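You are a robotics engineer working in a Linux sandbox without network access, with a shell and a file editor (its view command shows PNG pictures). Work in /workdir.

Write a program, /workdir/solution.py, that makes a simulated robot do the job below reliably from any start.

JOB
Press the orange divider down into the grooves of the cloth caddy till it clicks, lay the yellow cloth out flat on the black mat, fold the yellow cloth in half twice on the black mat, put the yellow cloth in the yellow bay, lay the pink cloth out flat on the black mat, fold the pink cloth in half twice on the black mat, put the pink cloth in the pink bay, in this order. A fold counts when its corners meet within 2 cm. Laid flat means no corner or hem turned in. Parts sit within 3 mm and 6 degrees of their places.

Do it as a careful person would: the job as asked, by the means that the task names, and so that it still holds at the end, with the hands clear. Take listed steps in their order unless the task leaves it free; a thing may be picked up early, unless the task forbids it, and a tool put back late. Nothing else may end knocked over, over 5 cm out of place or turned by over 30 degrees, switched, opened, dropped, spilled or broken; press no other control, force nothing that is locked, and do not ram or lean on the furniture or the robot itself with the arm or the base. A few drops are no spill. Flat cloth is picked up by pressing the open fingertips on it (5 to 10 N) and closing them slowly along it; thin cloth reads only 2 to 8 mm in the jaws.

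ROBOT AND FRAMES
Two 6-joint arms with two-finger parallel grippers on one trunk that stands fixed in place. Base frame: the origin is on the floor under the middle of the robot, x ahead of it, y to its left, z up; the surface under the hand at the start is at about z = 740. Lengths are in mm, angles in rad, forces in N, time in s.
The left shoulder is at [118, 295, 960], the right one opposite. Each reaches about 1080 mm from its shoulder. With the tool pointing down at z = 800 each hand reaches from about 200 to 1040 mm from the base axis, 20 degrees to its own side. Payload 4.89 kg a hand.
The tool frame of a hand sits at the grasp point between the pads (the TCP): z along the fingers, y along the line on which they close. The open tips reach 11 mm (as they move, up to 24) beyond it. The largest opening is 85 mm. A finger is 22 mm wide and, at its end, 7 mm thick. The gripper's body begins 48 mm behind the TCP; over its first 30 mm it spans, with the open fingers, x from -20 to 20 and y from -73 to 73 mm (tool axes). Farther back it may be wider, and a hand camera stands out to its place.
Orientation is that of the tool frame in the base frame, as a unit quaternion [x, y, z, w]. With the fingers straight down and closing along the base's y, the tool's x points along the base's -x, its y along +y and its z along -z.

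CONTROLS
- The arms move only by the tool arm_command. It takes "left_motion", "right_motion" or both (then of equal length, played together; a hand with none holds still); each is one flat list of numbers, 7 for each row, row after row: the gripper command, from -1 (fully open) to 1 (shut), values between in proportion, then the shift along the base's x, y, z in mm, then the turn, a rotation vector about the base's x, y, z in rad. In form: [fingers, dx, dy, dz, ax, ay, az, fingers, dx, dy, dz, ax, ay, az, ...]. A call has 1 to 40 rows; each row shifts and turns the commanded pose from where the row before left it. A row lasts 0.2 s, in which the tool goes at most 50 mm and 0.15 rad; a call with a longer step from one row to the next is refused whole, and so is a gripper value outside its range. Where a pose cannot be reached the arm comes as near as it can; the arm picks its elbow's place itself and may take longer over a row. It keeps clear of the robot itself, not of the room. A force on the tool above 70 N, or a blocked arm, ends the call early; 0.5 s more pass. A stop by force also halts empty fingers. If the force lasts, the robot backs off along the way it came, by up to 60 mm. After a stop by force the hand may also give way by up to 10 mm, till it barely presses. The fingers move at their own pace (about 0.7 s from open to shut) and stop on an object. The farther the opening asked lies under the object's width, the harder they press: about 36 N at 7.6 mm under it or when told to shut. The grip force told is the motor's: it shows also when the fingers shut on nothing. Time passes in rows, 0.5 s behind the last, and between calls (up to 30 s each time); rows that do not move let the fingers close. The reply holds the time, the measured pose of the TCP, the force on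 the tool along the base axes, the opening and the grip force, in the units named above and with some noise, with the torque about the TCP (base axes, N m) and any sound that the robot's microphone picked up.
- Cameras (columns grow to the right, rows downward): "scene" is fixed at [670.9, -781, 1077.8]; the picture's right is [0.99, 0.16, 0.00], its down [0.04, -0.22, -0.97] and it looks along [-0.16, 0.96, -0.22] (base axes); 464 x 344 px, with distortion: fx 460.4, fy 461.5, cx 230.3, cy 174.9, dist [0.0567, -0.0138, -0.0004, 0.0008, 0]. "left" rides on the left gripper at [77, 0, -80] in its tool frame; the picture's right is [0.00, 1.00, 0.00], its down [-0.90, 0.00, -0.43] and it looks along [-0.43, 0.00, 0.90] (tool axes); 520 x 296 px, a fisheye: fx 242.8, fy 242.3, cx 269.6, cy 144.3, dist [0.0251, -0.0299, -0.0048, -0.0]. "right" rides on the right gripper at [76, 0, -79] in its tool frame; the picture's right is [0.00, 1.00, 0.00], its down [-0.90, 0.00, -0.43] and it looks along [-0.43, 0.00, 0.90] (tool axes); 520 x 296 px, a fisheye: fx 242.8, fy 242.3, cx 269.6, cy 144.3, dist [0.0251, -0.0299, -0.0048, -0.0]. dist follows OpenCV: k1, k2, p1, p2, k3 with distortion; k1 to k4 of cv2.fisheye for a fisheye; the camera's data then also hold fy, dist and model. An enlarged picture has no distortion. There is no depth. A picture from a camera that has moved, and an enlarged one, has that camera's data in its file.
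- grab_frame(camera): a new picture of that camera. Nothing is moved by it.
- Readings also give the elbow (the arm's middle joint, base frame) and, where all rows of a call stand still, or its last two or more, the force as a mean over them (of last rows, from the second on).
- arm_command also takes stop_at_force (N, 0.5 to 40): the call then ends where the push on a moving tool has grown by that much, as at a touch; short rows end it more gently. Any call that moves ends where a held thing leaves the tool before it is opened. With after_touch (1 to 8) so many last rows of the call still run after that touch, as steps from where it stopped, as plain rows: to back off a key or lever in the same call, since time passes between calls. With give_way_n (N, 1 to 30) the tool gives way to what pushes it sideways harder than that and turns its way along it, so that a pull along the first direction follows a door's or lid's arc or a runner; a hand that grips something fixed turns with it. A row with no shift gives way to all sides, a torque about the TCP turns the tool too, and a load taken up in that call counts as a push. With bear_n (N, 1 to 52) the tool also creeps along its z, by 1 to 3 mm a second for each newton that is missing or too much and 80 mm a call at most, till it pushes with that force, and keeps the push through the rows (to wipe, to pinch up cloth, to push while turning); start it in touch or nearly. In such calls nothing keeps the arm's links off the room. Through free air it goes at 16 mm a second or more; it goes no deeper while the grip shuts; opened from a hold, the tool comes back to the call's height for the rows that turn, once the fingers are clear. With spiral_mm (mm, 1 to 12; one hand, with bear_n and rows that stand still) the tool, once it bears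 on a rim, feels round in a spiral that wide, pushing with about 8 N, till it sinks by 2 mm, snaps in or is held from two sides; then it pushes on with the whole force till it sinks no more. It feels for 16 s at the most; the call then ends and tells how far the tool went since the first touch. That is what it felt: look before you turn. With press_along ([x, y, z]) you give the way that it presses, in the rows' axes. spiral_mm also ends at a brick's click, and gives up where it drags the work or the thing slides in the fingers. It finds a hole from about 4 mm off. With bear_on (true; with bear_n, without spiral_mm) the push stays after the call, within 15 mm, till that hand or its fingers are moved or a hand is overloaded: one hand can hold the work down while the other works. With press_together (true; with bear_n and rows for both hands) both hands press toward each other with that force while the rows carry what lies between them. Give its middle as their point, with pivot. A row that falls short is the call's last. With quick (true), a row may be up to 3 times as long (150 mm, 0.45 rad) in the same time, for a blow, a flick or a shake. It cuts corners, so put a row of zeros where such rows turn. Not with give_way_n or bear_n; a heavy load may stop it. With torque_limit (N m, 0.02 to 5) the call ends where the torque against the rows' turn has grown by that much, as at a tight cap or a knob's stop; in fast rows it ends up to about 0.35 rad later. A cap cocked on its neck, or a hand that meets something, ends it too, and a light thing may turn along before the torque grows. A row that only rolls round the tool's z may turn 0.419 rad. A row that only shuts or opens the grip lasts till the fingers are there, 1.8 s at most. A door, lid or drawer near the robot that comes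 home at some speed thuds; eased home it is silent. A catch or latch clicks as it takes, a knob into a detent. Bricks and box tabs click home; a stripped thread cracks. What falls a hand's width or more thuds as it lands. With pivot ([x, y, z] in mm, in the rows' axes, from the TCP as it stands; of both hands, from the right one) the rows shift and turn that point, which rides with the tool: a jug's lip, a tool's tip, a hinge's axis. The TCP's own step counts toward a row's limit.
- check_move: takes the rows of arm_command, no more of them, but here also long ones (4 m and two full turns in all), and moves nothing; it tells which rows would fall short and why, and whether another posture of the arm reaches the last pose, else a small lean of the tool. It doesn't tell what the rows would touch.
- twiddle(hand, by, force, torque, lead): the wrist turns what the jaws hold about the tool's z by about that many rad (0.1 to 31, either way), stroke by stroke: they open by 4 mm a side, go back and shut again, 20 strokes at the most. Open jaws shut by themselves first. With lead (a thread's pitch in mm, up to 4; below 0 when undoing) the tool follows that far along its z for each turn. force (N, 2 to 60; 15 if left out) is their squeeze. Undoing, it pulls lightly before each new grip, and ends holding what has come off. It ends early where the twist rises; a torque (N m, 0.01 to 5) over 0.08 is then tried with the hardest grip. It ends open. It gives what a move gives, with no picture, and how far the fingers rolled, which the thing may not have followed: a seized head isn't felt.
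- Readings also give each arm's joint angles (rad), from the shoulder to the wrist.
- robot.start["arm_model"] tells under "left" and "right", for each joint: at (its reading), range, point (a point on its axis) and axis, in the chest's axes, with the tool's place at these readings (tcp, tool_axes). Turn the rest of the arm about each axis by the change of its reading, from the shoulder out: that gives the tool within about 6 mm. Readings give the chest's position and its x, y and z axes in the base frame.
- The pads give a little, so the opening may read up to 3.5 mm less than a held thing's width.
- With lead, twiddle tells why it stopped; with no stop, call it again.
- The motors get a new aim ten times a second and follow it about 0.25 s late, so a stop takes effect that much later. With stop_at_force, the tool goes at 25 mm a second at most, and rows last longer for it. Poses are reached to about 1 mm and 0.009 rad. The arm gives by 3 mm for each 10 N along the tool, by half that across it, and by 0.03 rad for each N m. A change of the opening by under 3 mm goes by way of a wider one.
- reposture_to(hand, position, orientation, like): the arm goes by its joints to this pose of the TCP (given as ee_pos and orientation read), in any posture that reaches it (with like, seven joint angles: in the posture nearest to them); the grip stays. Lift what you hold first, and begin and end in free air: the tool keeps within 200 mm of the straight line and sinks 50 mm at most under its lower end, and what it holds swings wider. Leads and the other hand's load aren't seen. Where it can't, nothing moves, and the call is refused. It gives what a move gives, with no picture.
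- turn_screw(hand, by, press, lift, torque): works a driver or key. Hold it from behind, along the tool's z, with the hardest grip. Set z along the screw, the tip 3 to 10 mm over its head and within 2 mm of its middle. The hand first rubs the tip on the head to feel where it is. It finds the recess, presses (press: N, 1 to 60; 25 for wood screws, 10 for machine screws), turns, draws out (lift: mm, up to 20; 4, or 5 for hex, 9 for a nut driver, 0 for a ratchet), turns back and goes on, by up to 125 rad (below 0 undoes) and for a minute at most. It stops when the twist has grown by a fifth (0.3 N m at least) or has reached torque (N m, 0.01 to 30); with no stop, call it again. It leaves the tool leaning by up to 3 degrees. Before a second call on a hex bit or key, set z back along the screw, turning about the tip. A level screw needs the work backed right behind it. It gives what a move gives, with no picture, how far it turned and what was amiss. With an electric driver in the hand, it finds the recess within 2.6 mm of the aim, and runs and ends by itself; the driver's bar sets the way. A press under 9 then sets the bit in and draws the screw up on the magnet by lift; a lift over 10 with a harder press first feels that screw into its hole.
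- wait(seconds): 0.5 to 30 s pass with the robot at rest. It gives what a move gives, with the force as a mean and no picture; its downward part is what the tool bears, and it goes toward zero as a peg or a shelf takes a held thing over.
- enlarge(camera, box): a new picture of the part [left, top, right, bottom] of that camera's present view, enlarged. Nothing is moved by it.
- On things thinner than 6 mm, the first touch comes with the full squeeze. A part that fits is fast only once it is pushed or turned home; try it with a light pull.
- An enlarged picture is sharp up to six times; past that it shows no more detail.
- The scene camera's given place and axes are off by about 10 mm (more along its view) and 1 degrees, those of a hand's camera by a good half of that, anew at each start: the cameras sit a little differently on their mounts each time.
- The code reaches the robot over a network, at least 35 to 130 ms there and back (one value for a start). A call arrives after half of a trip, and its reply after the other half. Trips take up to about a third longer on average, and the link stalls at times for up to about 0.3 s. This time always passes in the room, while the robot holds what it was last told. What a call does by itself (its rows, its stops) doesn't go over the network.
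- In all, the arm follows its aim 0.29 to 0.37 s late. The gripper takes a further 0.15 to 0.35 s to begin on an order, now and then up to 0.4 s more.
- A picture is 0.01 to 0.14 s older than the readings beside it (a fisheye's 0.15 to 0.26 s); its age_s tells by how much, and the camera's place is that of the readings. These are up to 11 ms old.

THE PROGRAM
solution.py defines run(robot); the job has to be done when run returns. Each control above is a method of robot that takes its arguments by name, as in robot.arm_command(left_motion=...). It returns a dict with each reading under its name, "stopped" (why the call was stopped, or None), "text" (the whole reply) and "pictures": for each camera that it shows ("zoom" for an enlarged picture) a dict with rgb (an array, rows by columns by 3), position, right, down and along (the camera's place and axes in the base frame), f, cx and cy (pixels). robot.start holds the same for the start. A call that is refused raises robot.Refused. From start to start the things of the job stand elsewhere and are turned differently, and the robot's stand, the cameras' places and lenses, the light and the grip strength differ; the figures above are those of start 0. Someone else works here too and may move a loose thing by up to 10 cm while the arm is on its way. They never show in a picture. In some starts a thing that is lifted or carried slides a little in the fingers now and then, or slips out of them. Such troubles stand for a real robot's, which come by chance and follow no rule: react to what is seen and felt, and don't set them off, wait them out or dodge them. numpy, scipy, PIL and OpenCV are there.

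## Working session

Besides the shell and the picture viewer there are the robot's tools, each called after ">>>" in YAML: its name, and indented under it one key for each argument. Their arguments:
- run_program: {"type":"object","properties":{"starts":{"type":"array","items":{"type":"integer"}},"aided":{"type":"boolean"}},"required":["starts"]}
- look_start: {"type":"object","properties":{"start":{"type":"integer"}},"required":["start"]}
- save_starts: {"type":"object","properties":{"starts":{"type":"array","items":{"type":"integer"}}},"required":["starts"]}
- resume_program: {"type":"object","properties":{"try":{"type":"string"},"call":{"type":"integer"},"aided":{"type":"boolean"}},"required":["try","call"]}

Start 0 reads:
time_s: 0.0
left_ee_pos: [436.7, 448.2, 1047.8]
left_orientation: [0.0, 1.0, 0.0, 0.0]
left_ft_force: [-0.1, -0.2, 0.4]
left_wrist_torque: [0.05, 0.01, -0.04]
left_width: 85.0
left_gripper_force: 0.0
left_joint angles: [-0.436, -0.316, 0.0, 2.077, 1.761, 1.571, -0.436]
left_elbow: [-54.9, 356.4, 1364.7]
right_ee_pos: [560.3, 19.0, 1085.1]
right_orientation: [0.0, 1.0, 0.0, 0.001]
right_ft_force: [0.5, -0.6, 0.0]
right_wrist_torque: [0.0, -0.02, 0.01]
right_width: 85.3
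right_gripper_force: 0.1
right_joint angles: [0.518, 0.387, 0.0, 1.251, 1.639, 1.571, 0.517]
right_elbow: [195.5, -337.5, 1351.5]
chest position: [-0.1, 0.1, 960.0]
chest axes: [[1.0, 0.0, 0.0], [0.0, 1.0, 0.0], [0.0, 0.0, 1.0]]
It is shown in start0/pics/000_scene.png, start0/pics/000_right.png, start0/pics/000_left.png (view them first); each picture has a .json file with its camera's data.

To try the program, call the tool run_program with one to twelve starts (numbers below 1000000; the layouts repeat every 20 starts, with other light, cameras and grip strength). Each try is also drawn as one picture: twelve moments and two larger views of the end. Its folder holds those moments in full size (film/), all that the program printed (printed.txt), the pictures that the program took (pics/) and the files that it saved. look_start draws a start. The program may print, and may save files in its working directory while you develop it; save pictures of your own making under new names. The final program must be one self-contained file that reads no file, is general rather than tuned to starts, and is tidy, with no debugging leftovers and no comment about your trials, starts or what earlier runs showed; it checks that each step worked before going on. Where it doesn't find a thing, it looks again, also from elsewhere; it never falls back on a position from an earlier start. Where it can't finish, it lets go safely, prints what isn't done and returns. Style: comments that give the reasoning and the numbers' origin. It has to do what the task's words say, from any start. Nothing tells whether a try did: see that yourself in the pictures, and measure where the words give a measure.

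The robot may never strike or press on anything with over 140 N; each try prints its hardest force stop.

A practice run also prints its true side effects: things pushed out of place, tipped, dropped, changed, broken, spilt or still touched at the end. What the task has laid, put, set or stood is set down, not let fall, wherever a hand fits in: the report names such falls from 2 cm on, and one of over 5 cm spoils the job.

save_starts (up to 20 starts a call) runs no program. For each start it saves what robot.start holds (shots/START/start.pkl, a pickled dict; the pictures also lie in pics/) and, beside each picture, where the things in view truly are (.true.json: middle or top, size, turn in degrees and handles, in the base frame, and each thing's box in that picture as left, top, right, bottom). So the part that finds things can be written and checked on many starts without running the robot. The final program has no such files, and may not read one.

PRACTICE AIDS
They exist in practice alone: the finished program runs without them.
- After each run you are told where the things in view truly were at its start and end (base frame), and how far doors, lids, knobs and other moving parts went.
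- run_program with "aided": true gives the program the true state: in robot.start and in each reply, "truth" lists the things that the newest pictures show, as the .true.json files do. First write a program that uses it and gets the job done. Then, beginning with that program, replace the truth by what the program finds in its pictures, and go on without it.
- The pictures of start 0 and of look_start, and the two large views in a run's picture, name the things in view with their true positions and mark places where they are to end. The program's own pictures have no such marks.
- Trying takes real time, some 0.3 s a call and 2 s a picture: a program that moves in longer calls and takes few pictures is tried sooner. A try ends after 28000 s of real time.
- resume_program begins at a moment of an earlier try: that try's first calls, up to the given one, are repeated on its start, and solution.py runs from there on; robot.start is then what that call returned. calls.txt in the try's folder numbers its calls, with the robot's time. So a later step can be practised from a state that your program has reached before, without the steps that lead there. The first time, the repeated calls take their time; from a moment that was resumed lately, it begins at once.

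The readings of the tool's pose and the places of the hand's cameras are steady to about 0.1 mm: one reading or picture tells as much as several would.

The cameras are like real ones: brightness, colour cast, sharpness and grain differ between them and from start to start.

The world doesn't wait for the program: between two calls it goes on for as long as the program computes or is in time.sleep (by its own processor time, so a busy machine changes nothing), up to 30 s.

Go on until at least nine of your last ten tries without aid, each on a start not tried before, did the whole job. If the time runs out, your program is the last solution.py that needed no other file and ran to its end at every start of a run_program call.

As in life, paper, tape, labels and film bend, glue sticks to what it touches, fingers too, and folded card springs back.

```bash
cd /workdir; ls -laR . | head -50; for f in start0/pics/*.json; do echo $f; cat $f; echo; done; nproc; free -g; python3 -c "import cv2, numpy, scipy, PIL; print(cv2.__version__, numpy.__version__, scipy.__version__, PIL.__version__)"; pip list 2>/dev/null
```

```text
.:
total 16
drwxr-xr-x  4 agent agent 4096 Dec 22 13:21 .
drwxr-xr-x 22 root  root  4096 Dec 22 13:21 ..
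drwxr-xr-x  2 agent agent 4096 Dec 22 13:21 pics
drwxr-xr-x  3 agent agent 4096 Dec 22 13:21 start0

./pics:
total 8
drwxr-xr-x 2 agent agent 4096 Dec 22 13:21 .
drwxr-xr-x 4 agent agent 4096 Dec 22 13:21 ..

./start0:
total 12
drwxr-xr-x 3 agent agent 4096 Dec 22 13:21 .
drwxr-xr-x 4 agent agent 4096 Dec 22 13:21 ..
drwxr-xr-x 2 agent agent 4096 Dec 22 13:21 pics

./start0/pics:
total 604
drwxr-xr-x 2 agent agent   4096 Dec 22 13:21 .
drwxr-xr-x 3 agent agent   4096 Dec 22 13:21 ..
-rw-r--r-- 1 agent agent    270 Jan  1  1970 000_left.json
-rw-r--r-- 1 agent agent 189076 Jan  1  1970 000_left.png
-rw-r--r-- 1 agent agent    267 Jan  1  1970 000_right.json
-rw-r--r-- 1 agent agent 211335 Jan  1  1970 000_right.png
-rw-r--r-- 1 agent agent    275 Jan  1  1970 000_scene.json
-rw-r--r-- 1 agent agent 192429 Jan  1  1970 000_scene.png
start0/pics/000_left.json
{"position": [360.9, 447.0, 1127.7], "right": [0.0007, 1.0, -0.0007], "down": [0.9025, -0.0003, 0.4307], "along": [0.4307, -0.0008, -0.9025], "f": 242.8, "cx": 269.6, "cy": 144.3, "fy": 242.3, "dist": [0.0251, -0.0299, -0.0048, -0.0], "model": "fisheye", "age_s": 0.216}
start0/pics/000_right.json
{"position": [482.9, 18.6, 1163.5], "right": [0.0004, 1.0, -0.0001], "down": [0.9019, -0.0004, 0.432], "along": [0.432, -0.0003, -0.9019], "f": 242.8, "cx": 269.6, "cy": 144.3, "fy": 242.3, "dist": [0.0251, -0.0299, -0.0048, -0.0], "model": "fisheye", "age_s": 0.215}
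start0/pics/000_scene.json
{"position": [670.9, -781.0, 1077.8], "right": [0.9867, 0.1624, 0.0], "down": [0.0365, -0.2219, -0.9744], "along": [-0.1583, 0.9614, -0.2249], "f": 460.4, "cx": 230.3, "cy": 174.9, "fy": 461.5, "dist": [0.0567, -0.0138, -0.0004, 0.0008, 0], "model": "radial", "age_s": 0.036}
2
               total        used        free      shared  buff/cache   available
Mem:               3           0           3           0           0           3
Swap:              0           0           0
4.12.0 2.3.5 1.16.1 12.3.0
```

View /workdir/start0/pics/000_scene.png

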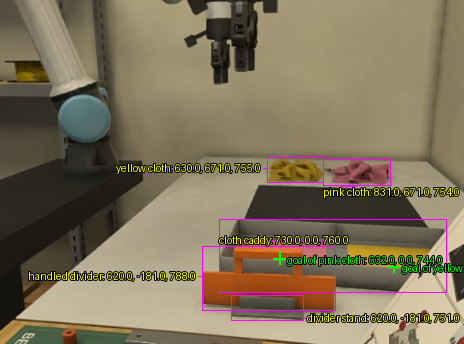

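View /workdir/start0/pics/000_right.png

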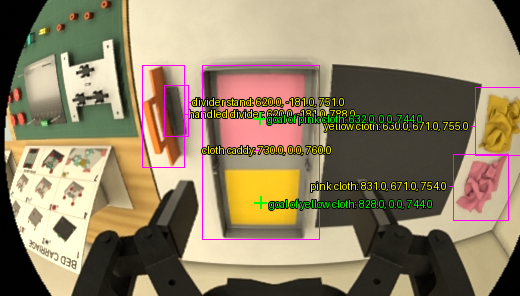

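View /workdir/start0/pics/000_left.png

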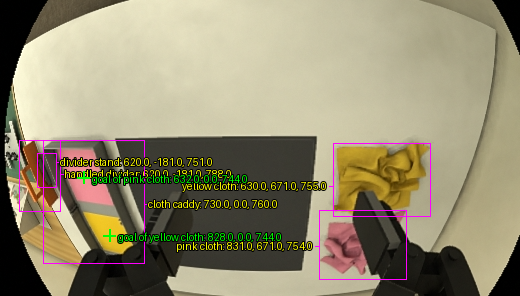

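>>> save_starts:
  starts: [0,1,2,3,4,5,6,7,8,9,10,11,12,13,14,15,16,17,18,19]

```text
shots/0: start.pkl, pics/000_scene.true.json, pics/000_right.true.json, pics/000_left.true.json
shots/1: start.pkl, pics/000_scene.true.json, pics/000_right.true.json, pics/000_left.true.json
shots/2: start.pkl, pics/000_scene.true.json, pics/000_right.true.json, pics/000_left.true.json
shots/3: start.pkl, pics/000_scene.true.json, pics/000_right.true.json, pics/000_left.true.json
shots/4: start.pkl, pics/000_scene.true.json, pics/000_right.true.json, pics/000_left.true.json
shots/5: start.pkl, pics/000_scene.true.json, pics/000_right.true.json, pics/000_left.true.json
shots/6: start.pkl, pics/000_scene.true.json, pics/000_right.true.json, pics/000_left.true.json
shots/7: start.pkl, pics/000_scene.true.json, pics/000_right.true.json, pics/000_left.true.json
shots/8: start.pkl, pics/000_scene.true.json, pics/000_right.true.json, pics/000_left.true.json
shots/9: start.pkl, pics/000_scene.true.json, pics/000_right.true.json, pics/000_left.true.json
shots/10: start.pkl, pics/000_scene.true.json, pics/000_right.true.json, pics/000_left.true.json
shots/11: start.pkl, pics/000_scene.true.json, pics/000_right.true.json, pics/000_left.true.json
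shots/12: start.pkl, pics/000_scene.true.json, pics/000_right.true.json, pics/000_left.true.json
shots/13: start.pkl, pics/000_scene.true.json, pics/000_right.true.json, pics/000_left.true.json
shots/14: start.pkl, pics/000_scene.true.json, pics/000_right.true.json, pics/000_left.true.json
shots/15: start.pkl, pics/000_scene.true.json, pics/000_right.true.json, pics/000_left.true.json
shots/16: start.pkl, pics/000_scene.true.json, pics/000_right.true.json, pics/000_left.true.json
shots/17: start.pkl, pics/000_scene.true.json, pics/000_right.true.json, pics/000_left.true.json
shots/18: start.pkl, pics/000_scene.true.json, pics/000_right.true.json, pics/000_left.true.json
shots/19: start.pkl, pics/000_scene.true.json, pics/000_right.true.json, pics/000_left.true.json
```

```bash
cd /workdir; ls -R shots/0; for f in shots/0/pics/*.true.json; do echo $f; cat $f; echo; done; python3 -c "
import pickle
d=pickle.load(open('shots/0/start.pkl','rb'))
for k,v in d.items():
    if k=='pictures':
        for c,p in v.items(): print(c,{a:(b if a!='rgb' else b.shape) for a,b in p.items()})
    else: print(k,':',v)
"
```

```text
shots/0:
pics
start.pkl

shots/0/pics:
000_left.json
000_left.png
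000_left.true.json
000_right.json
000_right.png
000_right.true.json
000_scene.json
000_scene.png
000_scene.true.json
shots/0/pics/000_left.true.json
{"time_s": 0.0, "things": [{"name": "handled divider", "centre": [620.0, -181.0, 788.0], "size": [188.0, 14.0, 89.0], "yaw": 3.0, "tilt": 0, "foot_top_z": [744.0, 833.0], "box": [19, 140, 60, 211]}, {"name": "yellow cloth", "centre": [630.0, 671.0, 755.0], "corners": [[554.0, 775.0, 747.0], [554.0, 568.0, 744.0], [705.0, 582.0, 741.0], [712.0, 776.0, 741.0]], "top_z": 796.0, "own_corners": [[554.0, 775.0, 747.0], [554.0, 568.0, 744.0], [705.0, 582.0, 741.0], [712.0, 776.0, 741.0]], "lies_open": 0.36, "box": [333, 143, 430, 216]}, {"name": "black mat", "top": [730.0, 330.0, 740.0], "size": [400.0, 400.0], "yaw": 90.0}, {"name": "yellow bay", "top": [828.0, 0.0, 744.0], "size": [188.0, 188.0], "yaw": 90.0}, {"name": "pink cloth", "centre": [831.0, 671.0, 754.0], "corners": [[723.0, 769.0, 743.0], [744.0, 578.0, 741.0], [887.0, 573.0, 741.0], [900.0, 764.0, 741.0]], "top_z": 796.0, "own_corners": [[723.0, 769.0, 743.0], [744.0, 578.0, 741.0], [887.0, 573.0, 741.0], [900.0, 764.0, 741.0]], "lies_open": 0.37, "box": [319, 210, 406, 279]}, {"name": "pink bay", "top": [632.0, 0.0, 744.0], "size": [188.0, 188.0], "yaw": 90.0}, {"name": "cloth caddy", "centre": [730.0, 0.0, 760.0], "size": [198.0, 396.0, 40.0], "yaw": -90.0, "tilt": 0, "foot_top_z": [740.0, 780.0], "box": [43, 140, 144, 263]}, {"name": "divider stand", "centre": [620.0, -181.0, 751.0], "size": [100.0, 50.0, 22.0], "yaw": 3.0, "tilt": 0, "foot_top_z": [740.0, 762.0], "box": [37, 153, 56, 187]}]}
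shots/0/pics/000_right.true.json
{"time_s": 0.0, "things": [{"name": "handled divider", "centre": [620.0, -181.0, 788.0], "size": [188.0, 14.0, 89.0], "yaw": 3.0, "tilt": 0, "foot_top_z": [744.0, 833.0], "box": [142, 65, 184, 167]}, {"name": "yellow cloth", "centre": [630.0, 671.0, 755.0], "corners": [[554.0, 775.0, 747.0], [554.0, 568.0, 744.0], [705.0, 582.0, 741.0], [712.0, 776.0, 741.0]], "top_z": 796.0, "own_corners": [[554.0, 775.0, 747.0], [554.0, 568.0, 744.0], [705.0, 582.0, 741.0], [712.0, 776.0, 741.0]], "lies_open": 0.36, "box": [475, 87, 524, 155]}, {"name": "black mat", "top": [730.0, 330.0, 740.0], "size": [400.0, 400.0], "yaw": 90.0}, {"name": "yellow bay", "top": [828.0, 0.0, 744.0], "size": [188.0, 188.0], "yaw": 90.0}, {"name": "pink cloth", "centre": [831.0, 671.0, 754.0], "corners": [[723.0, 769.0, 743.0], [744.0, 578.0, 741.0], [887.0, 573.0, 741.0], [900.0, 764.0, 741.0]], "top_z": 796.0, "own_corners": [[723.0, 769.0, 743.0], [744.0, 578.0, 741.0], [887.0, 573.0, 741.0], [900.0, 764.0, 741.0]], "lies_open": 0.37, "box": [453, 154, 508, 220]}, {"name": "pink bay", "top": [632.0, 0.0, 744.0], "size": [188.0, 188.0], "yaw": 90.0}, {"name": "cloth caddy", "centre": [730.0, 0.0, 760.0], "size": [198.0, 396.0, 40.0], "yaw": -90.0, "tilt": 0, "foot_top_z": [740.0, 780.0], "box": [202, 65, 319, 239]}, {"name": "divider stand", "centre": [620.0, -181.0, 751.0], "size": [100.0, 50.0, 22.0], "yaw": 3.0, "tilt": 0, "foot_top_z": [740.0, 762.0], "box": [164, 85, 188, 136]}]}
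shots/0/pics/000_scene.true.json
{"time_s": 0.0, "things": [{"name": "handled divider", "centre": [620.0, -181.0, 788.0], "size": [188.0, 14.0, 89.0], "yaw": 3.0, "tilt": 0, "foot_top_z": [744.0, 833.0], "box": [202, 246, 335, 310]}, {"name": "yellow cloth", "centre": [630.0, 671.0, 755.0], "corners": [[554.0, 775.0, 747.0], [554.0, 568.0, 744.0], [705.0, 582.0, 741.0], [712.0, 776.0, 741.0]], "top_z": 796.0, "own_corners": [[554.0, 775.0, 747.0], [554.0, 568.0, 744.0], [705.0, 582.0, 741.0], [712.0, 776.0, 741.0]], "lies_open": 0.36, "box": [267, 157, 323, 182]}, {"name": "black mat", "top": [730.0, 330.0, 740.0], "size": [400.0, 400.0], "yaw": 90.0}, {"name": "yellow bay", "top": [828.0, 0.0, 744.0], "size": [188.0, 188.0], "yaw": 90.0}, {"name": "pink cloth", "centre": [831.0, 671.0, 754.0], "corners": [[723.0, 769.0, 743.0], [744.0, 578.0, 741.0], [887.0, 573.0, 741.0], [900.0, 764.0, 741.0]], "top_z": 796.0, "own_corners": [[723.0, 769.0, 743.0], [744.0, 578.0, 741.0], [887.0, 573.0, 741.0], [900.0, 764.0, 741.0]], "lies_open": 0.37, "box": [323, 159, 390, 185]}, {"name": "pink bay", "top": [632.0, 0.0, 744.0], "size": [188.0, 188.0], "yaw": 90.0}, {"name": "cloth caddy", "centre": [730.0, 0.0, 760.0], "size": [198.0, 396.0, 40.0], "yaw": -90.0, "tilt": 0, "foot_top_z": [740.0, 780.0], "box": [219, 219, 446, 292]}, {"name": "divider stand", "centre": [620.0, -181.0, 751.0], "size": [100.0, 50.0, 22.0], "yaw": 3.0, "tilt": 0, "foot_top_z": [740.0, 762.0], "box": [231, 295, 303, 320]}]}
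stopped : None
text : time_s: 0.0
left_ee_pos: [436.7, 448.2, 1047.8]
left_orientation: [0.0, 1.0, 0.0, 0.0]
left_ft_force: [-0.1, -0.2, 0.4]
left_wrist_torque: [0.05, 0.01, -0.04]
left_width: 85.0
left_gripper_force: 0.0
left_joint angles: [-0.436, -0.316, 0.0, 2.077, 1.761, 1.571, -0.436]
left_elbow: [-54.9, 356.4, 1364.7]
right_ee_pos: [560.3, 19.0, 1085.1]
right_orientation: [0.0, 1.0, 0.0, 0.001]
right_ft_force: [0.5, -0.6, 0.0]
right_wrist_torque: [0.0, -0.02, 0.01]
right_width: 85.3
right_gripper_force: 0.1
right_joint angles: [0.518, 0.387, 0.0, 1.251, 1.639, 1.571, 0.517]
right_elbow: [195.5, -337.5, 1351.5]
chest position: [-0.1, 0.1, 960.0]
chest axes: [[1.0, 0.0, 0.0], [0.0, 1.0, 0.0], [0.0, 0.0, 1.0]]
time_s : 0.0
left_ee_pos : [436.7, 448.2, 1047.8]
left_orientation : [0.0, 1.0, 0.0, 0.0]
left_ft_force : [-0.1, -0.2, 0.4]
left_wrist_torque : [0.05, 0.01, -0.04]
left_width : 85.0
left_gripper_force : 0.0
left_joint angles : [-0.436, -0.316, 0.0, 2.077, 1.761, 1.571, -0.436]
left_elbow : [-54.9, 356.4, 1364.7]
right_ee_pos : [560.3, 19.0, 1085.1]
right_orientation : [0.0, 1.0, 0.0, 0.001]
right_ft_force : [0.5, -0.6, 0.0]
right_wrist_torque : [0.0, -0.02, 0.01]
right_width : 85.3
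right_gripper_force : 0.1
right_joint angles : [0.518, 0.387, 0.0, 1.251, 1.639, 1.571, 0.517]
right_elbow : [195.5, -337.5, 1351.5]
chest position : [-0.1, 0.1, 960.0]
chest axes : [[1.0, 0.0, 0.0], [0.0, 1.0, 0.0], [0.0, 0.0, 1.0]]
scene {'position': array([ 670.9, -781. , 1077.8]), 'right': array([0.9867, 0.1624, 0.    ]), 'down': array([ 0.0365, -0.2219, -0.9744]), 'along': array([-0.1583,  0.9614, -0.2249]), 'f': 460.4, 'cx': 230.3, 'cy': 174.9, 'fy': 461.5, 'dist': array([ 0.0567, -0.0138, -0.0004,  0.0008,  0.    ]), 'model': 'radial', 'age_s': 0.036, 'rgb': (344, 464, 3)}
right {'position': array([ 482.9,   18.6, 1163.5]), 'right': array([ 4.e-04,  1.e+00, -1.e-04]), 'down': array([ 9.019e-01, -4.000e-04,  4.320e-01]), 'along': array([ 4.320e-01, -3.000e-04, -9.019e-01]), 'f': 242.8, 'cx': 269.6, 'cy': 144.3, 'fy': 242.3, 'dist': array([ 0.0251, -0.0299, -0.0048, -0.    ]), 'model': 'fisheye', 'age_s': 0.215, 'rgb': (296, 520, 3)}
left {'position': array([ 360.9,  447. , 1127.7]), 'right': array([ 7.e-04,  1.e+00, -7.e-04]), 'down': array([ 9.025e-01, -3.000e-04,  4.307e-01]), 'along': array([ 4.307e-01, -8.000e-04, -9.025e-01]), 'f': 242.8, 'cx': 269.6, 'cy': 144.3, 'fy': 242.3, 'dist': array([ 0.0251, -0.0299, -0.0048, -0.    ]), 'model': 'fisheye', 'age_s': 0.216, 'rgb': (296, 520, 3)}
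arm_model : {'left': {'at': [-0.43703, -0.31521, 0.0, 2.07607, 1.76086, 1.5708, -0.43703], 'range': [[-2.96706, 2.96706], [-1.65806, 1.95477], [0.0, 0.0], [0.03491, 2.86234], [-1.15192, 4.76475], [-2.96706, 2.96706], [-3.05433, 3.05433]], 'point': [[60.0, 420.0, 0.0], [118.4, 295.0, 0.0], [118.4, 295.0, 0.0], [-56.4, 357.9, 404.1], [292.3, 520.8, 330.0], [346.1, 405.7, 330.0], [436.7, 448.1, 230.0]], 'axis': [[0.0, 0.0, -1.0], [-0.4233, 0.906, 0.0], [0.0, 0.0, 0.0], [-0.4233, 0.906, 0.0], [0.4233, -0.906, 0.0], [0.906, 0.4233, 0.0], [0.0, 0.0001, 1.0]], 'slides': [False, False, False, False, False, False, False], 'tcp': [436.7, 448.1, 88.0], 'tool_axes': [[-1.0, 0.0, 0.0], [0.0, 1.0, -0.0001], [0.0, -0.0001, -1.0]]}, 'right': {'at': [0.51766, 0.38764, 0.0, 1.2507, 1.63956, 1.57115, 0.51732], 'range': [[-2.96706, 2.96706], [-1.65806, 1.95477], [0.0, 0.0], [0.03491, 2.86234], [-1.15192, 4.76475], [-2.96706, 2.96706], [-3.05433, 3.05433]], 'point': [[60.0, -420.0, 0.0], [-8.3, -300.1, 0.0], [-8.3, -300.1, 0.0], [196.2, -334.4, 393.5], [536.0, -140.9, 367.0], [473.2, -30.5, 367.0], [560.2, 19.0, 267.1]], 'axis': [[0.0, 0.0, 1.0], [-0.4949, 0.869, 0.0], [0.0, 0.0, 0.0], [-0.4949, 0.869, 0.0], [0.4949, -0.869, 0.0], [-0.869, -0.4949, -0.0012], [0.0012, 0.0003, -1.0]], 'slides': [False, False, False, False, False, False, False], 'tcp': [560.4, 19.1, 125.0], 'tool_axes': [[-1.0, -0.0003, -0.0012], [-0.0003, 1.0, 0.0003], [0.0012, 0.0003, -1.0]]}}
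```

```bash
cd /workdir; python3 -c "
import pickle,json,numpy as np,cv2
rows=[]
for s in range(20):
    d=pickle.load(open(f'shots/{s}/start.pkl','rb'))
    T={}
    for c in ['scene','left','right']:
        j=json.load(open(f'shots/{s}/pics/000_{c}.true.json'))
        print(type(j)) if s==0 else None
    print(s,d['left_ee_pos'],d['right_ee_pos'],d['pictures']['scene']['position'],d['chest position'] if 'chest position' in d else None)
    ims=[np.pad(d['pictures'][c]['rgb'],((0,max(0,400-d['pictures'][c]['rgb'].shape[0])),(0,max(0,560-d['pictures'][c]['rgb'].shape[1])),(0,0)))[:350,:530] for c in ['scene','left','right']]
    print([d['pictures'][c]['rgb'].shape for c in ['scene','left','right']])
    rows.append(np.hstack(ims))
import os
os.makedirs('dev',exist_ok=True)
for i in range(5):
    cv2.imwrite(f'dev/starts{i}.png',np.vstack(rows[4*i:4*i+4])[:,:,::-1])
"
```

```text
<class 'dict'>
<class 'dict'>
<class 'dict'>
0 [436.7, 448.2, 1047.8] [560.3, 19.0, 1085.1] [ 670.9 -781.  1077.8] [-0.1, 0.1, 960.0]
[(344, 464, 3), (296, 520, 3), (296, 520, 3)]
1 [493.1, 585.8, 988.6] [472.8, 39.3, 995.4] [  622.8 -1084.4  1268.5] [0.1, -0.0, 960.0]
[(344, 464, 3), (296, 520, 3), (296, 520, 3)]
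2 [411.3, 499.3, 1044.5] [470.0, 64.1, 988.6] [ 927.1 -706.7 1262.9] [-0.1, -0.0, 959.7]
[(344, 464, 3), (296, 520, 3), (296, 520, 3)]
3 [466.9, 559.4, 1011.8] [560.1, 22.7, 1013.4] [  960.1 -1033.8  1238.3] [-0.1, 0.0, 959.9]
[(344, 464, 3), (296, 520, 3), (296, 520, 3)]
4 [433.0, 485.6, 1080.8] [473.6, 25.4, 1086.6] [ 840.6 -675.1 1299.5] [-0.2, 0.2, 959.9]
[(344, 464, 3), (296, 520, 3), (296, 520, 3)]
5 [392.5, 511.4, 1013.6] [471.3, 53.6, 987.2] [ 769.3 -733.  1238.3] [-0.0, -0.0, 960.0]
[(344, 464, 3), (296, 520, 3), (296, 520, 3)]
6 [436.9, 638.6, 1019.3] [472.9, 36.1, 997.1] [ 731.6 -729.7 1248.7] [-0.1, -0.0, 960.0]
[(344, 464, 3), (296, 520, 3), (296, 520, 3)]
7 [499.0, 604.6, 983.6] [559.9, 30.7, 1027.0] [ 946.1 -712.4 1166.4] [0.1, 0.1, 960.1]
[(344, 464, 3), (296, 520, 3), (296, 520, 3)]
8 [450.2, 514.6, 1058.0] [560.7, 4.3, 1051.3] [ 443.4 -734.6 1218.6] [0.0, 0.2, 960.2]
[(344, 464, 3), (296, 520, 3), (296, 520, 3)]
9 [343.8, 497.7, 1066.5] [558.5, 48.7, 1039.1] [ 771.2 -681.5 1285.2] [0.0, 0.2, 960.3]
[(344, 464, 3), (296, 520, 3), (296, 520, 3)]
10 [420.5, 447.7, 1072.9] [560.2, -9.1, 979.9] [ 620.6 -730.1 1240.3] [-0.0, -0.0, 960.0]
[(344, 464, 3), (296, 520, 3), (296, 520, 3)]
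11 [453.5, 604.3, 989.5] [554.3, 82.7, 1012.6] [ 775.  -654.1 1313.1] [-0.1, 0.1, 959.9]
[(344, 464, 3), (296, 520, 3), (296, 520, 3)]
12 [425.9, 505.8, 1071.2] [560.0, 24.5, 1010.7] [-149.6  714.9 1254.3] [0.1, -0.1, 960.0]
[(344, 464, 3), (296, 520, 3), (296, 520, 3)]
13 [348.3, 521.9, 1087.3] [467.9, 77.2, 1001.8] [  912.6 -1047.9  1327.4] [-0.0, -0.1, 960.0]
[(344, 464, 3), (296, 520, 3), (296, 520, 3)]
14 [412.4, 475.4, 1016.3] [473.9, 23.4, 1083.8] [  550.4 -1077.9  1337.4] [0.1, 0.1, 960.2]
[(344, 464, 3), (296, 520, 3), (296, 520, 3)]
15 [476.6, 524.7, 1040.1] [557.5, 58.9, 1048.0] [  634.2 -1030.3  1362.4] [-0.0, 0.1, 960.1]
[(344, 464, 3), (296, 520, 3), (296, 520, 3)]
16 [416.8, 522.2, 1000.6] [467.0, 82.6, 1062.9] [ 882.5 -677.6 1226.3] [0.0, -0.0, 959.9]
[(344, 464, 3), (296, 520, 3), (296, 520, 3)]
17 [454.1, 486.3, 1071.6] [560.7, -3.4, 1071.8] [ 809.7 -704.4 1125.3] [0.1, -0.0, 960.0]
[(344, 464, 3), (296, 520, 3), (296, 520, 3)]
18 [391.8, 445.6, 1076.5] [560.3, 21.5, 1034.4] [ 660.7 -655.  1296.4] [-0.0, -0.0, 960.0]
[(344, 464, 3), (296, 520, 3), (296, 520, 3)]
19 [451.8, 513.0, 1087.0] [382.4, 67.2, 1076.7] [ 629.9 -720.6 1101.1] [0.1, 0.0, 960.0]
[(344, 464, 3), (296, 520, 3), (296, 520, 3)]
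```

View /workdir/dev/starts0.png

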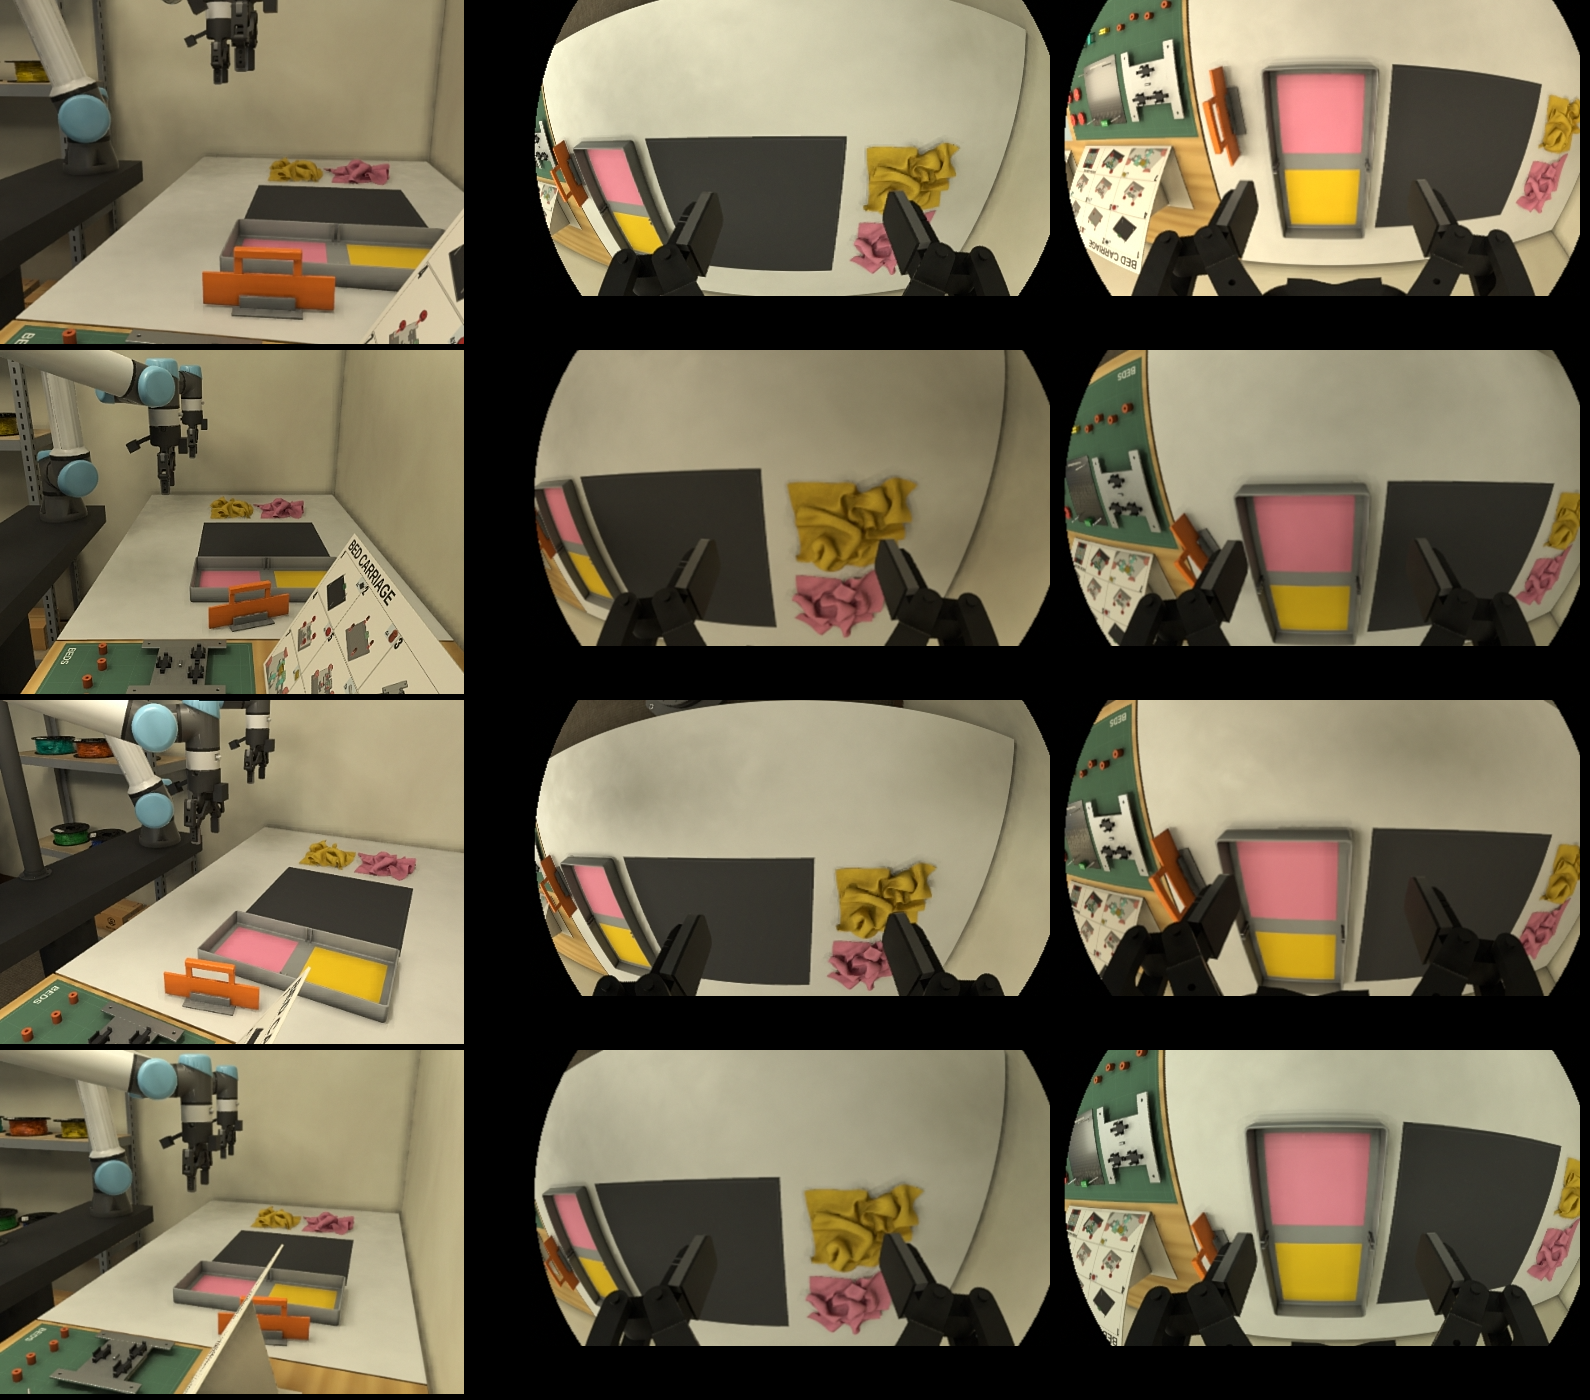

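View /workdir/dev/starts1.png

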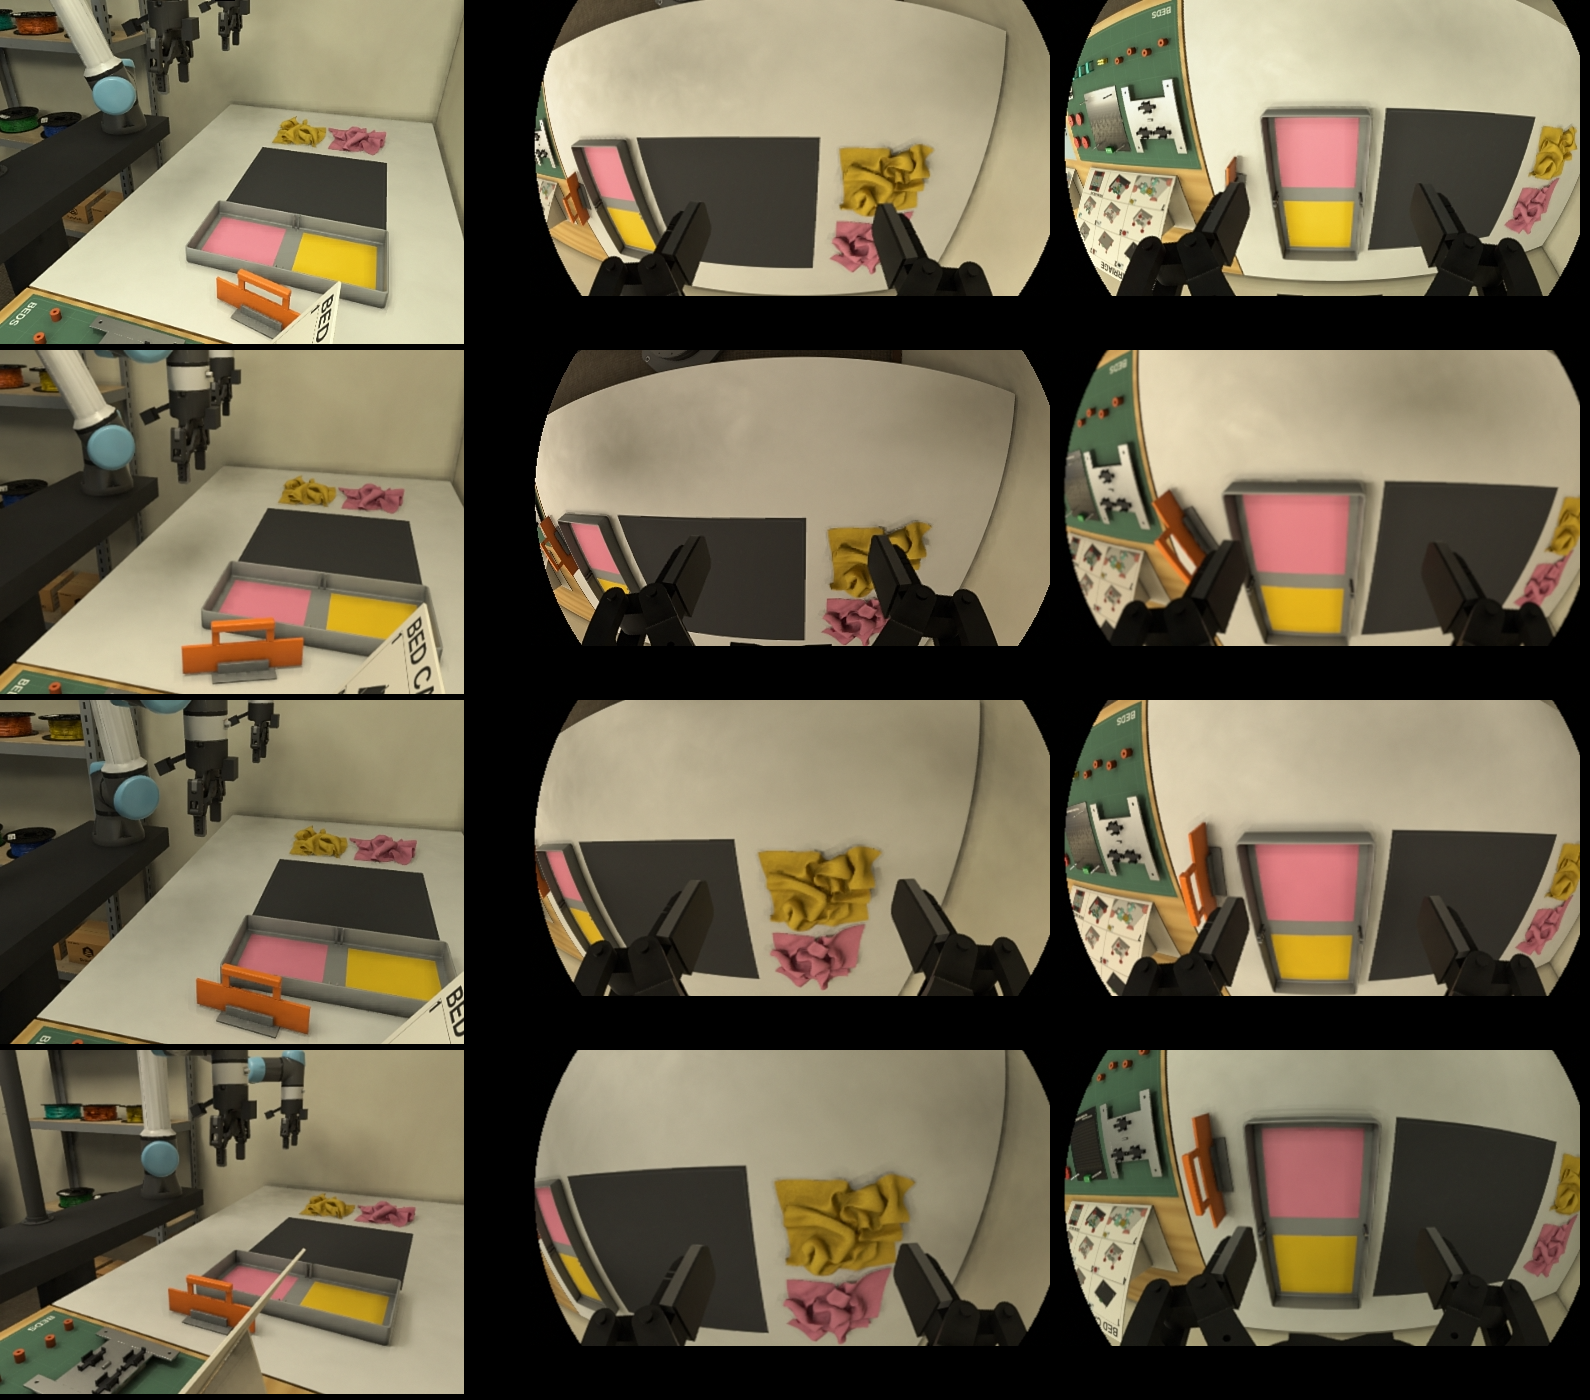

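```bash
cd /workdir; python3 -c "
import pickle,json,numpy as np
for s in range(20):
    T={}
    for c in ['scene','left','right']:
        j=json.load(open(f'shots/{s}/pics/000_{c}.true.json'))
        for t in j['things']: T[t['name']]=t
    def g(n):
        t=T.get(n)
        if t is None: return None
        return [int(v) for v in t.get('centre',t.get('top'))], t.get('yaw'), [int(v) for v in t['size']]
    print(s,'div',g('handled divider'),'cad',g('cloth caddy'),'mat',g('black mat'),'ybay',g('yellow bay')[0], set(T)-{'handled divider','cloth caddy','black mat','yellow bay','pink bay','yellow cloth','pink cloth','divider stand'})
    for n in ['yellow cloth','pink cloth']:
        if n in T: print('     ',n,np.array(T[n]['centre']).astype(int).tolist(),np.array(T[n]['corners']).astype(int).tolist(),T[n]['top_z'],T[n]['lies_open'])
"
```

```text
0 div ([620, -181, 788], 3.0, [188, 14, 89]) cad ([730, 0, 760], -90.0, [198, 396, 40]) mat ([730, 330, 740], 90.0, [400, 400]) ybay [828, 0, 744] set()
      yellow cloth [630, 671, 755] [[554, 775, 747], [554, 568, 744], [705, 582, 741], [712, 776, 741]] 796.0 0.36
      pink cloth [831, 671, 754] [[723, 769, 743], [744, 578, 741], [887, 573, 741], [900, 764, 741]] 796.0 0.37
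1 div ([673, -190, 788], 20.0, [188, 14, 89]) cad ([730, 0, 760], -90.0, [198, 396, 40]) mat ([730, 330, 740], 90.0, [400, 400]) ybay [828, 0, 744] {'silicone spacer'}
      yellow cloth [630, 671, 755] [[554, 775, 747], [554, 568, 744], [705, 582, 741], [712, 776, 741]] 796.0 0.36
      pink cloth [831, 671, 754] [[723, 769, 743], [744, 578, 741], [887, 573, 741], [900, 764, 741]] 796.0 0.37
2 div ([620, -191, 788], 12.0, [188, 14, 89]) cad ([730, 0, 760], -90.0, [198, 396, 40]) mat ([730, 330, 740], 90.0, [400, 400]) ybay [828, 0, 744] {'silicone spacer'}
      yellow cloth [630, 671, 755] [[554, 775, 747], [554, 568, 744], [705, 582, 741], [712, 776, 741]] 796.0 0.36
      pink cloth [831, 671, 754] [[723, 769, 743], [744, 578, 741], [887, 573, 741], [900, 764, 741]] 796.0 0.37
3 div ([780, -194, 788], 11.0, [188, 14, 89]) cad ([730, 0, 760], -90.0, [198, 396, 40]) mat ([730, 330, 740], 90.0, [400, 400]) ybay [828, 0, 744] set()
      yellow cloth [630, 671, 755] [[554, 775, 747], [553, 568, 744], [705, 582, 741], [712, 776, 741]] 796.0 0.36
      pink cloth [831, 671, 754] [[723, 769, 743], [744, 579, 741], [886, 574, 741], [900, 764, 741]] 796.0 0.37
4 div ([726, -195, 788], -13.0, [188, 14, 89]) cad ([730, 0, 760], -90.0, [198, 396, 40]) mat ([730, 330, 740], 90.0, [400, 400]) ybay [828, 0, 744] set()
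      yellow cloth [630, 671, 755] [[554, 775, 747], [554, 568, 744], [705, 582, 741], [712, 776, 741]] 796.0 0.36
      pink cloth [831, 671, 754] [[723, 769, 743], [744, 578, 741], [887, 573, 741], [900, 764, 741]] 796.0 0.37
5 div ([632, -184, 788], 22.0, [188, 14, 89]) cad ([730, 0, 760], -90.0, [198, 396, 40]) mat ([730, 330, 740], 90.0, [400, 400]) ybay [828, 0, 744] {'silicone spacer'}
      yellow cloth [630, 671, 755] [[554, 775, 747], [554, 568, 744], [705, 582, 741], [712, 776, 741]] 796.0 0.36
      pink cloth [831, 671, 754] [[723, 769, 743], [744, 578, 741], [887, 573, 741], [900, 764, 741]] 796.0 0.37
6 div ([607, -171, 788], -6.0, [188, 14, 89]) cad ([730, 0, 760], -90.0, [198, 396, 40]) mat ([730, 330, 740], 90.0, [400, 400]) ybay [828, 0, 744] {'silicone spacer'}
      yellow cloth [630, 671, 755] [[554, 775, 747], [554, 568, 744], [705, 582, 741], [712, 776, 741]] 796.0 0.36
      pink cloth [831, 671, 754] [[723, 769, 743], [744, 578, 741], [887, 573, 741], [900, 764, 741]] 796.0 0.37
7 div ([612, -170, 788], 1.0, [188, 14, 89]) cad ([730, 0, 760], -90.0, [198, 396, 40]) mat ([730, 330, 740], 90.0, [400, 400]) ybay [828, 0, 744] set()
      yellow cloth [630, 671, 755] [[554, 775, 747], [554, 568, 744], [705, 582, 741], [712, 776, 741]] 796.0 0.36
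      pink cloth [831, 671, 754] [[723, 769, 743], [744, 578, 741], [887, 573, 741], [900, 764, 741]] 796.0 0.37
8 div ([648, -204, 788], -6.0, [188, 14, 89]) cad ([730, 0, 760], -90.0, [198, 396, 40]) mat ([730, 330, 740], 90.0, [400, 400]) ybay [828, 0, 744] set()
      yellow cloth [630, 671, 755] [[554, 775, 747], [554, 568, 744], [705, 582, 741], [712, 776, 741]] 796.0 0.36
      pink cloth [831, 671, 754] [[723, 769, 743], [744, 578, 741], [887, 573, 741], [900, 764, 741]] 796.0 0.37
9 div ([644, -168, 788], -18.0, [188, 14, 89]) cad ([730, 0, 760], -90.0, [198, 396, 40]) mat ([730, 330, 740], 90.0, [400, 400]) ybay [828, 0, 744] set()
      yellow cloth [630, 671, 755] [[554, 775, 747], [554, 568, 744], [705, 582, 741], [712, 776, 741]] 796.0 0.36
      pink cloth [831, 671, 754] [[723, 769, 743], [744, 578, 741], [887, 573, 741], [900, 764, 741]] 796.0 0.37
10 div ([707, -206, 788], -4.0, [188, 14, 89]) cad ([730, 0, 760], -90.0, [198, 396, 40]) mat ([730, 330, 740], 90.0, [400, 400]) ybay [828, 0, 744] {'carriage plate', 'silicone spacer'}
      yellow cloth [630, 671, 755] [[554, 775, 747], [554, 568, 744], [705, 582, 741], [712, 776, 741]] 796.0 0.36
      pink cloth [831, 671, 754] [[723, 769, 743], [744, 578, 741], [887, 573, 741], [900, 764, 741]] 796.0 0.37
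11 div ([750, -177, 788], -26.0, [188, 14, 89]) cad ([730, 0, 760], -90.0, [198, 396, 40]) mat ([730, 330, 740], 90.0, [400, 400]) ybay [828, 0, 744] set()
      yellow cloth [630, 671, 755] [[554, 775, 747], [554, 568, 744], [705, 582, 741], [712, 776, 741]] 796.0 0.36
      pink cloth [831, 671, 754] [[723, 769, 743], [744, 578, 741], [887, 573, 741], [900, 764, 741]] 796.0 0.37
12 div ([706, -152, 788], 15.0, [188, 14, 89]) cad ([730, 0, 760], -90.0, [198, 396, 40]) mat ([730, 330, 740], 90.0, [400, 400]) ybay [828, 0, 744] set()
      yellow cloth [630, 671, 755] [[554, 775, 747], [554, 568, 744], [705, 582, 741], [712, 776, 741]] 796.0 0.36
      pink cloth [831, 671, 754] [[723, 769, 743], [744, 578, 741], [887, 573, 741], [900, 764, 741]] 796.0 0.37
13 div ([592, -173, 788], 20.0, [188, 14, 89]) cad ([730, 0, 760], -90.0, [198, 396, 40]) mat ([730, 330, 740], 90.0, [400, 400]) ybay [828, 0, 744] set()
      yellow cloth [630, 671, 755] [[554, 775, 747], [554, 568, 744], [705, 582, 741], [712, 776, 741]] 796.0 0.36
      pink cloth [831, 671, 754] [[723, 769, 743], [744, 578, 741], [887, 573, 741], [900, 764, 741]] 796.0 0.37
14 div ([554, -165, 788], -15.0, [188, 14, 89]) cad ([730, 0, 760], -90.0, [198, 396, 40]) mat ([730, 330, 740], 90.0, [400, 400]) ybay [828, 0, 744] set()
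      yellow cloth [630, 671, 755] [[554, 775, 747], [554, 568, 744], [705, 582, 741], [712, 776, 741]] 796.0 0.36
      pink cloth [831, 671, 754] [[723, 769, 743], [744, 578, 741], [887, 573, 741], [900, 764, 741]] 796.0 0.37
15 div ([690, -170, 788], 8.0, [188, 14, 89]) cad ([730, 0, 760], -90.0, [198, 396, 40]) mat ([730, 330, 740], 90.0, [400, 400]) ybay [828, 0, 744] set()
      yellow cloth [630, 671, 755] [[554, 775, 747], [554, 568, 744], [705, 582, 741], [712, 776, 741]] 796.0 0.36
      pink cloth [831, 671, 754] [[723, 769, 743], [744, 578, 741], [887, 573, 741], [900, 764, 741]] 796.0 0.37
16 div ([670, -160, 788], -8.0, [188, 14, 89]) cad ([730, 0, 760], -90.0, [198, 396, 40]) mat ([730, 330, 740], 90.0, [400, 400]) ybay [828, 0, 744] set()
      yellow cloth [630, 671, 755] [[554, 775, 747], [553, 568, 744], [705, 582, 741], [712, 776, 741]] 796.0 0.36
      pink cloth [831, 671, 754] [[723, 769, 743], [744, 579, 741], [886, 574, 741], [900, 764, 741]] 796.0 0.37
17 div ([704, -155, 788], 13.0, [188, 14, 89]) cad ([730, 0, 760], -90.0, [198, 396, 40]) mat ([730, 330, 740], 90.0, [400, 400]) ybay [828, 0, 744] set()
      yellow cloth [630, 671, 755] [[554, 775, 747], [554, 568, 744], [705, 582, 741], [712, 776, 741]] 796.0 0.36
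      pink cloth [831, 671, 754] [[723, 769, 743], [744, 578, 741], [887, 573, 741], [900, 764, 741]] 796.0 0.37
18 div ([755, -167, 788], 2.0, [188, 14, 89]) cad ([730, 0, 760], -90.0, [198, 396, 40]) mat ([730, 330, 740], 90.0, [400, 400]) ybay [828, 0, 744] set()
      yellow cloth [630, 671, 755] [[554, 775, 747], [554, 568, 744], [705, 582, 741], [712, 776, 741]] 796.0 0.36
      pink cloth [831, 671, 754] [[723, 769, 743], [744, 578, 741], [887, 573, 741], [900, 764, 741]] 796.0 0.37
19 div ([669, -146, 788], -7.0, [188, 14, 89]) cad None mat ([730, 330, 740], 90.0, [400, 400]) ybay [828, 0, 744] set()
      yellow cloth [630, 671, 755] [[554, 775, 747], [554, 568, 744], [705, 582, 741], [712, 776, 741]] 796.0 0.36
      pink cloth [831, 671, 754] [[723, 769, 743], [744, 578, 741], [887, 573, 741], [900, 764, 741]] 796.0 0.37
```

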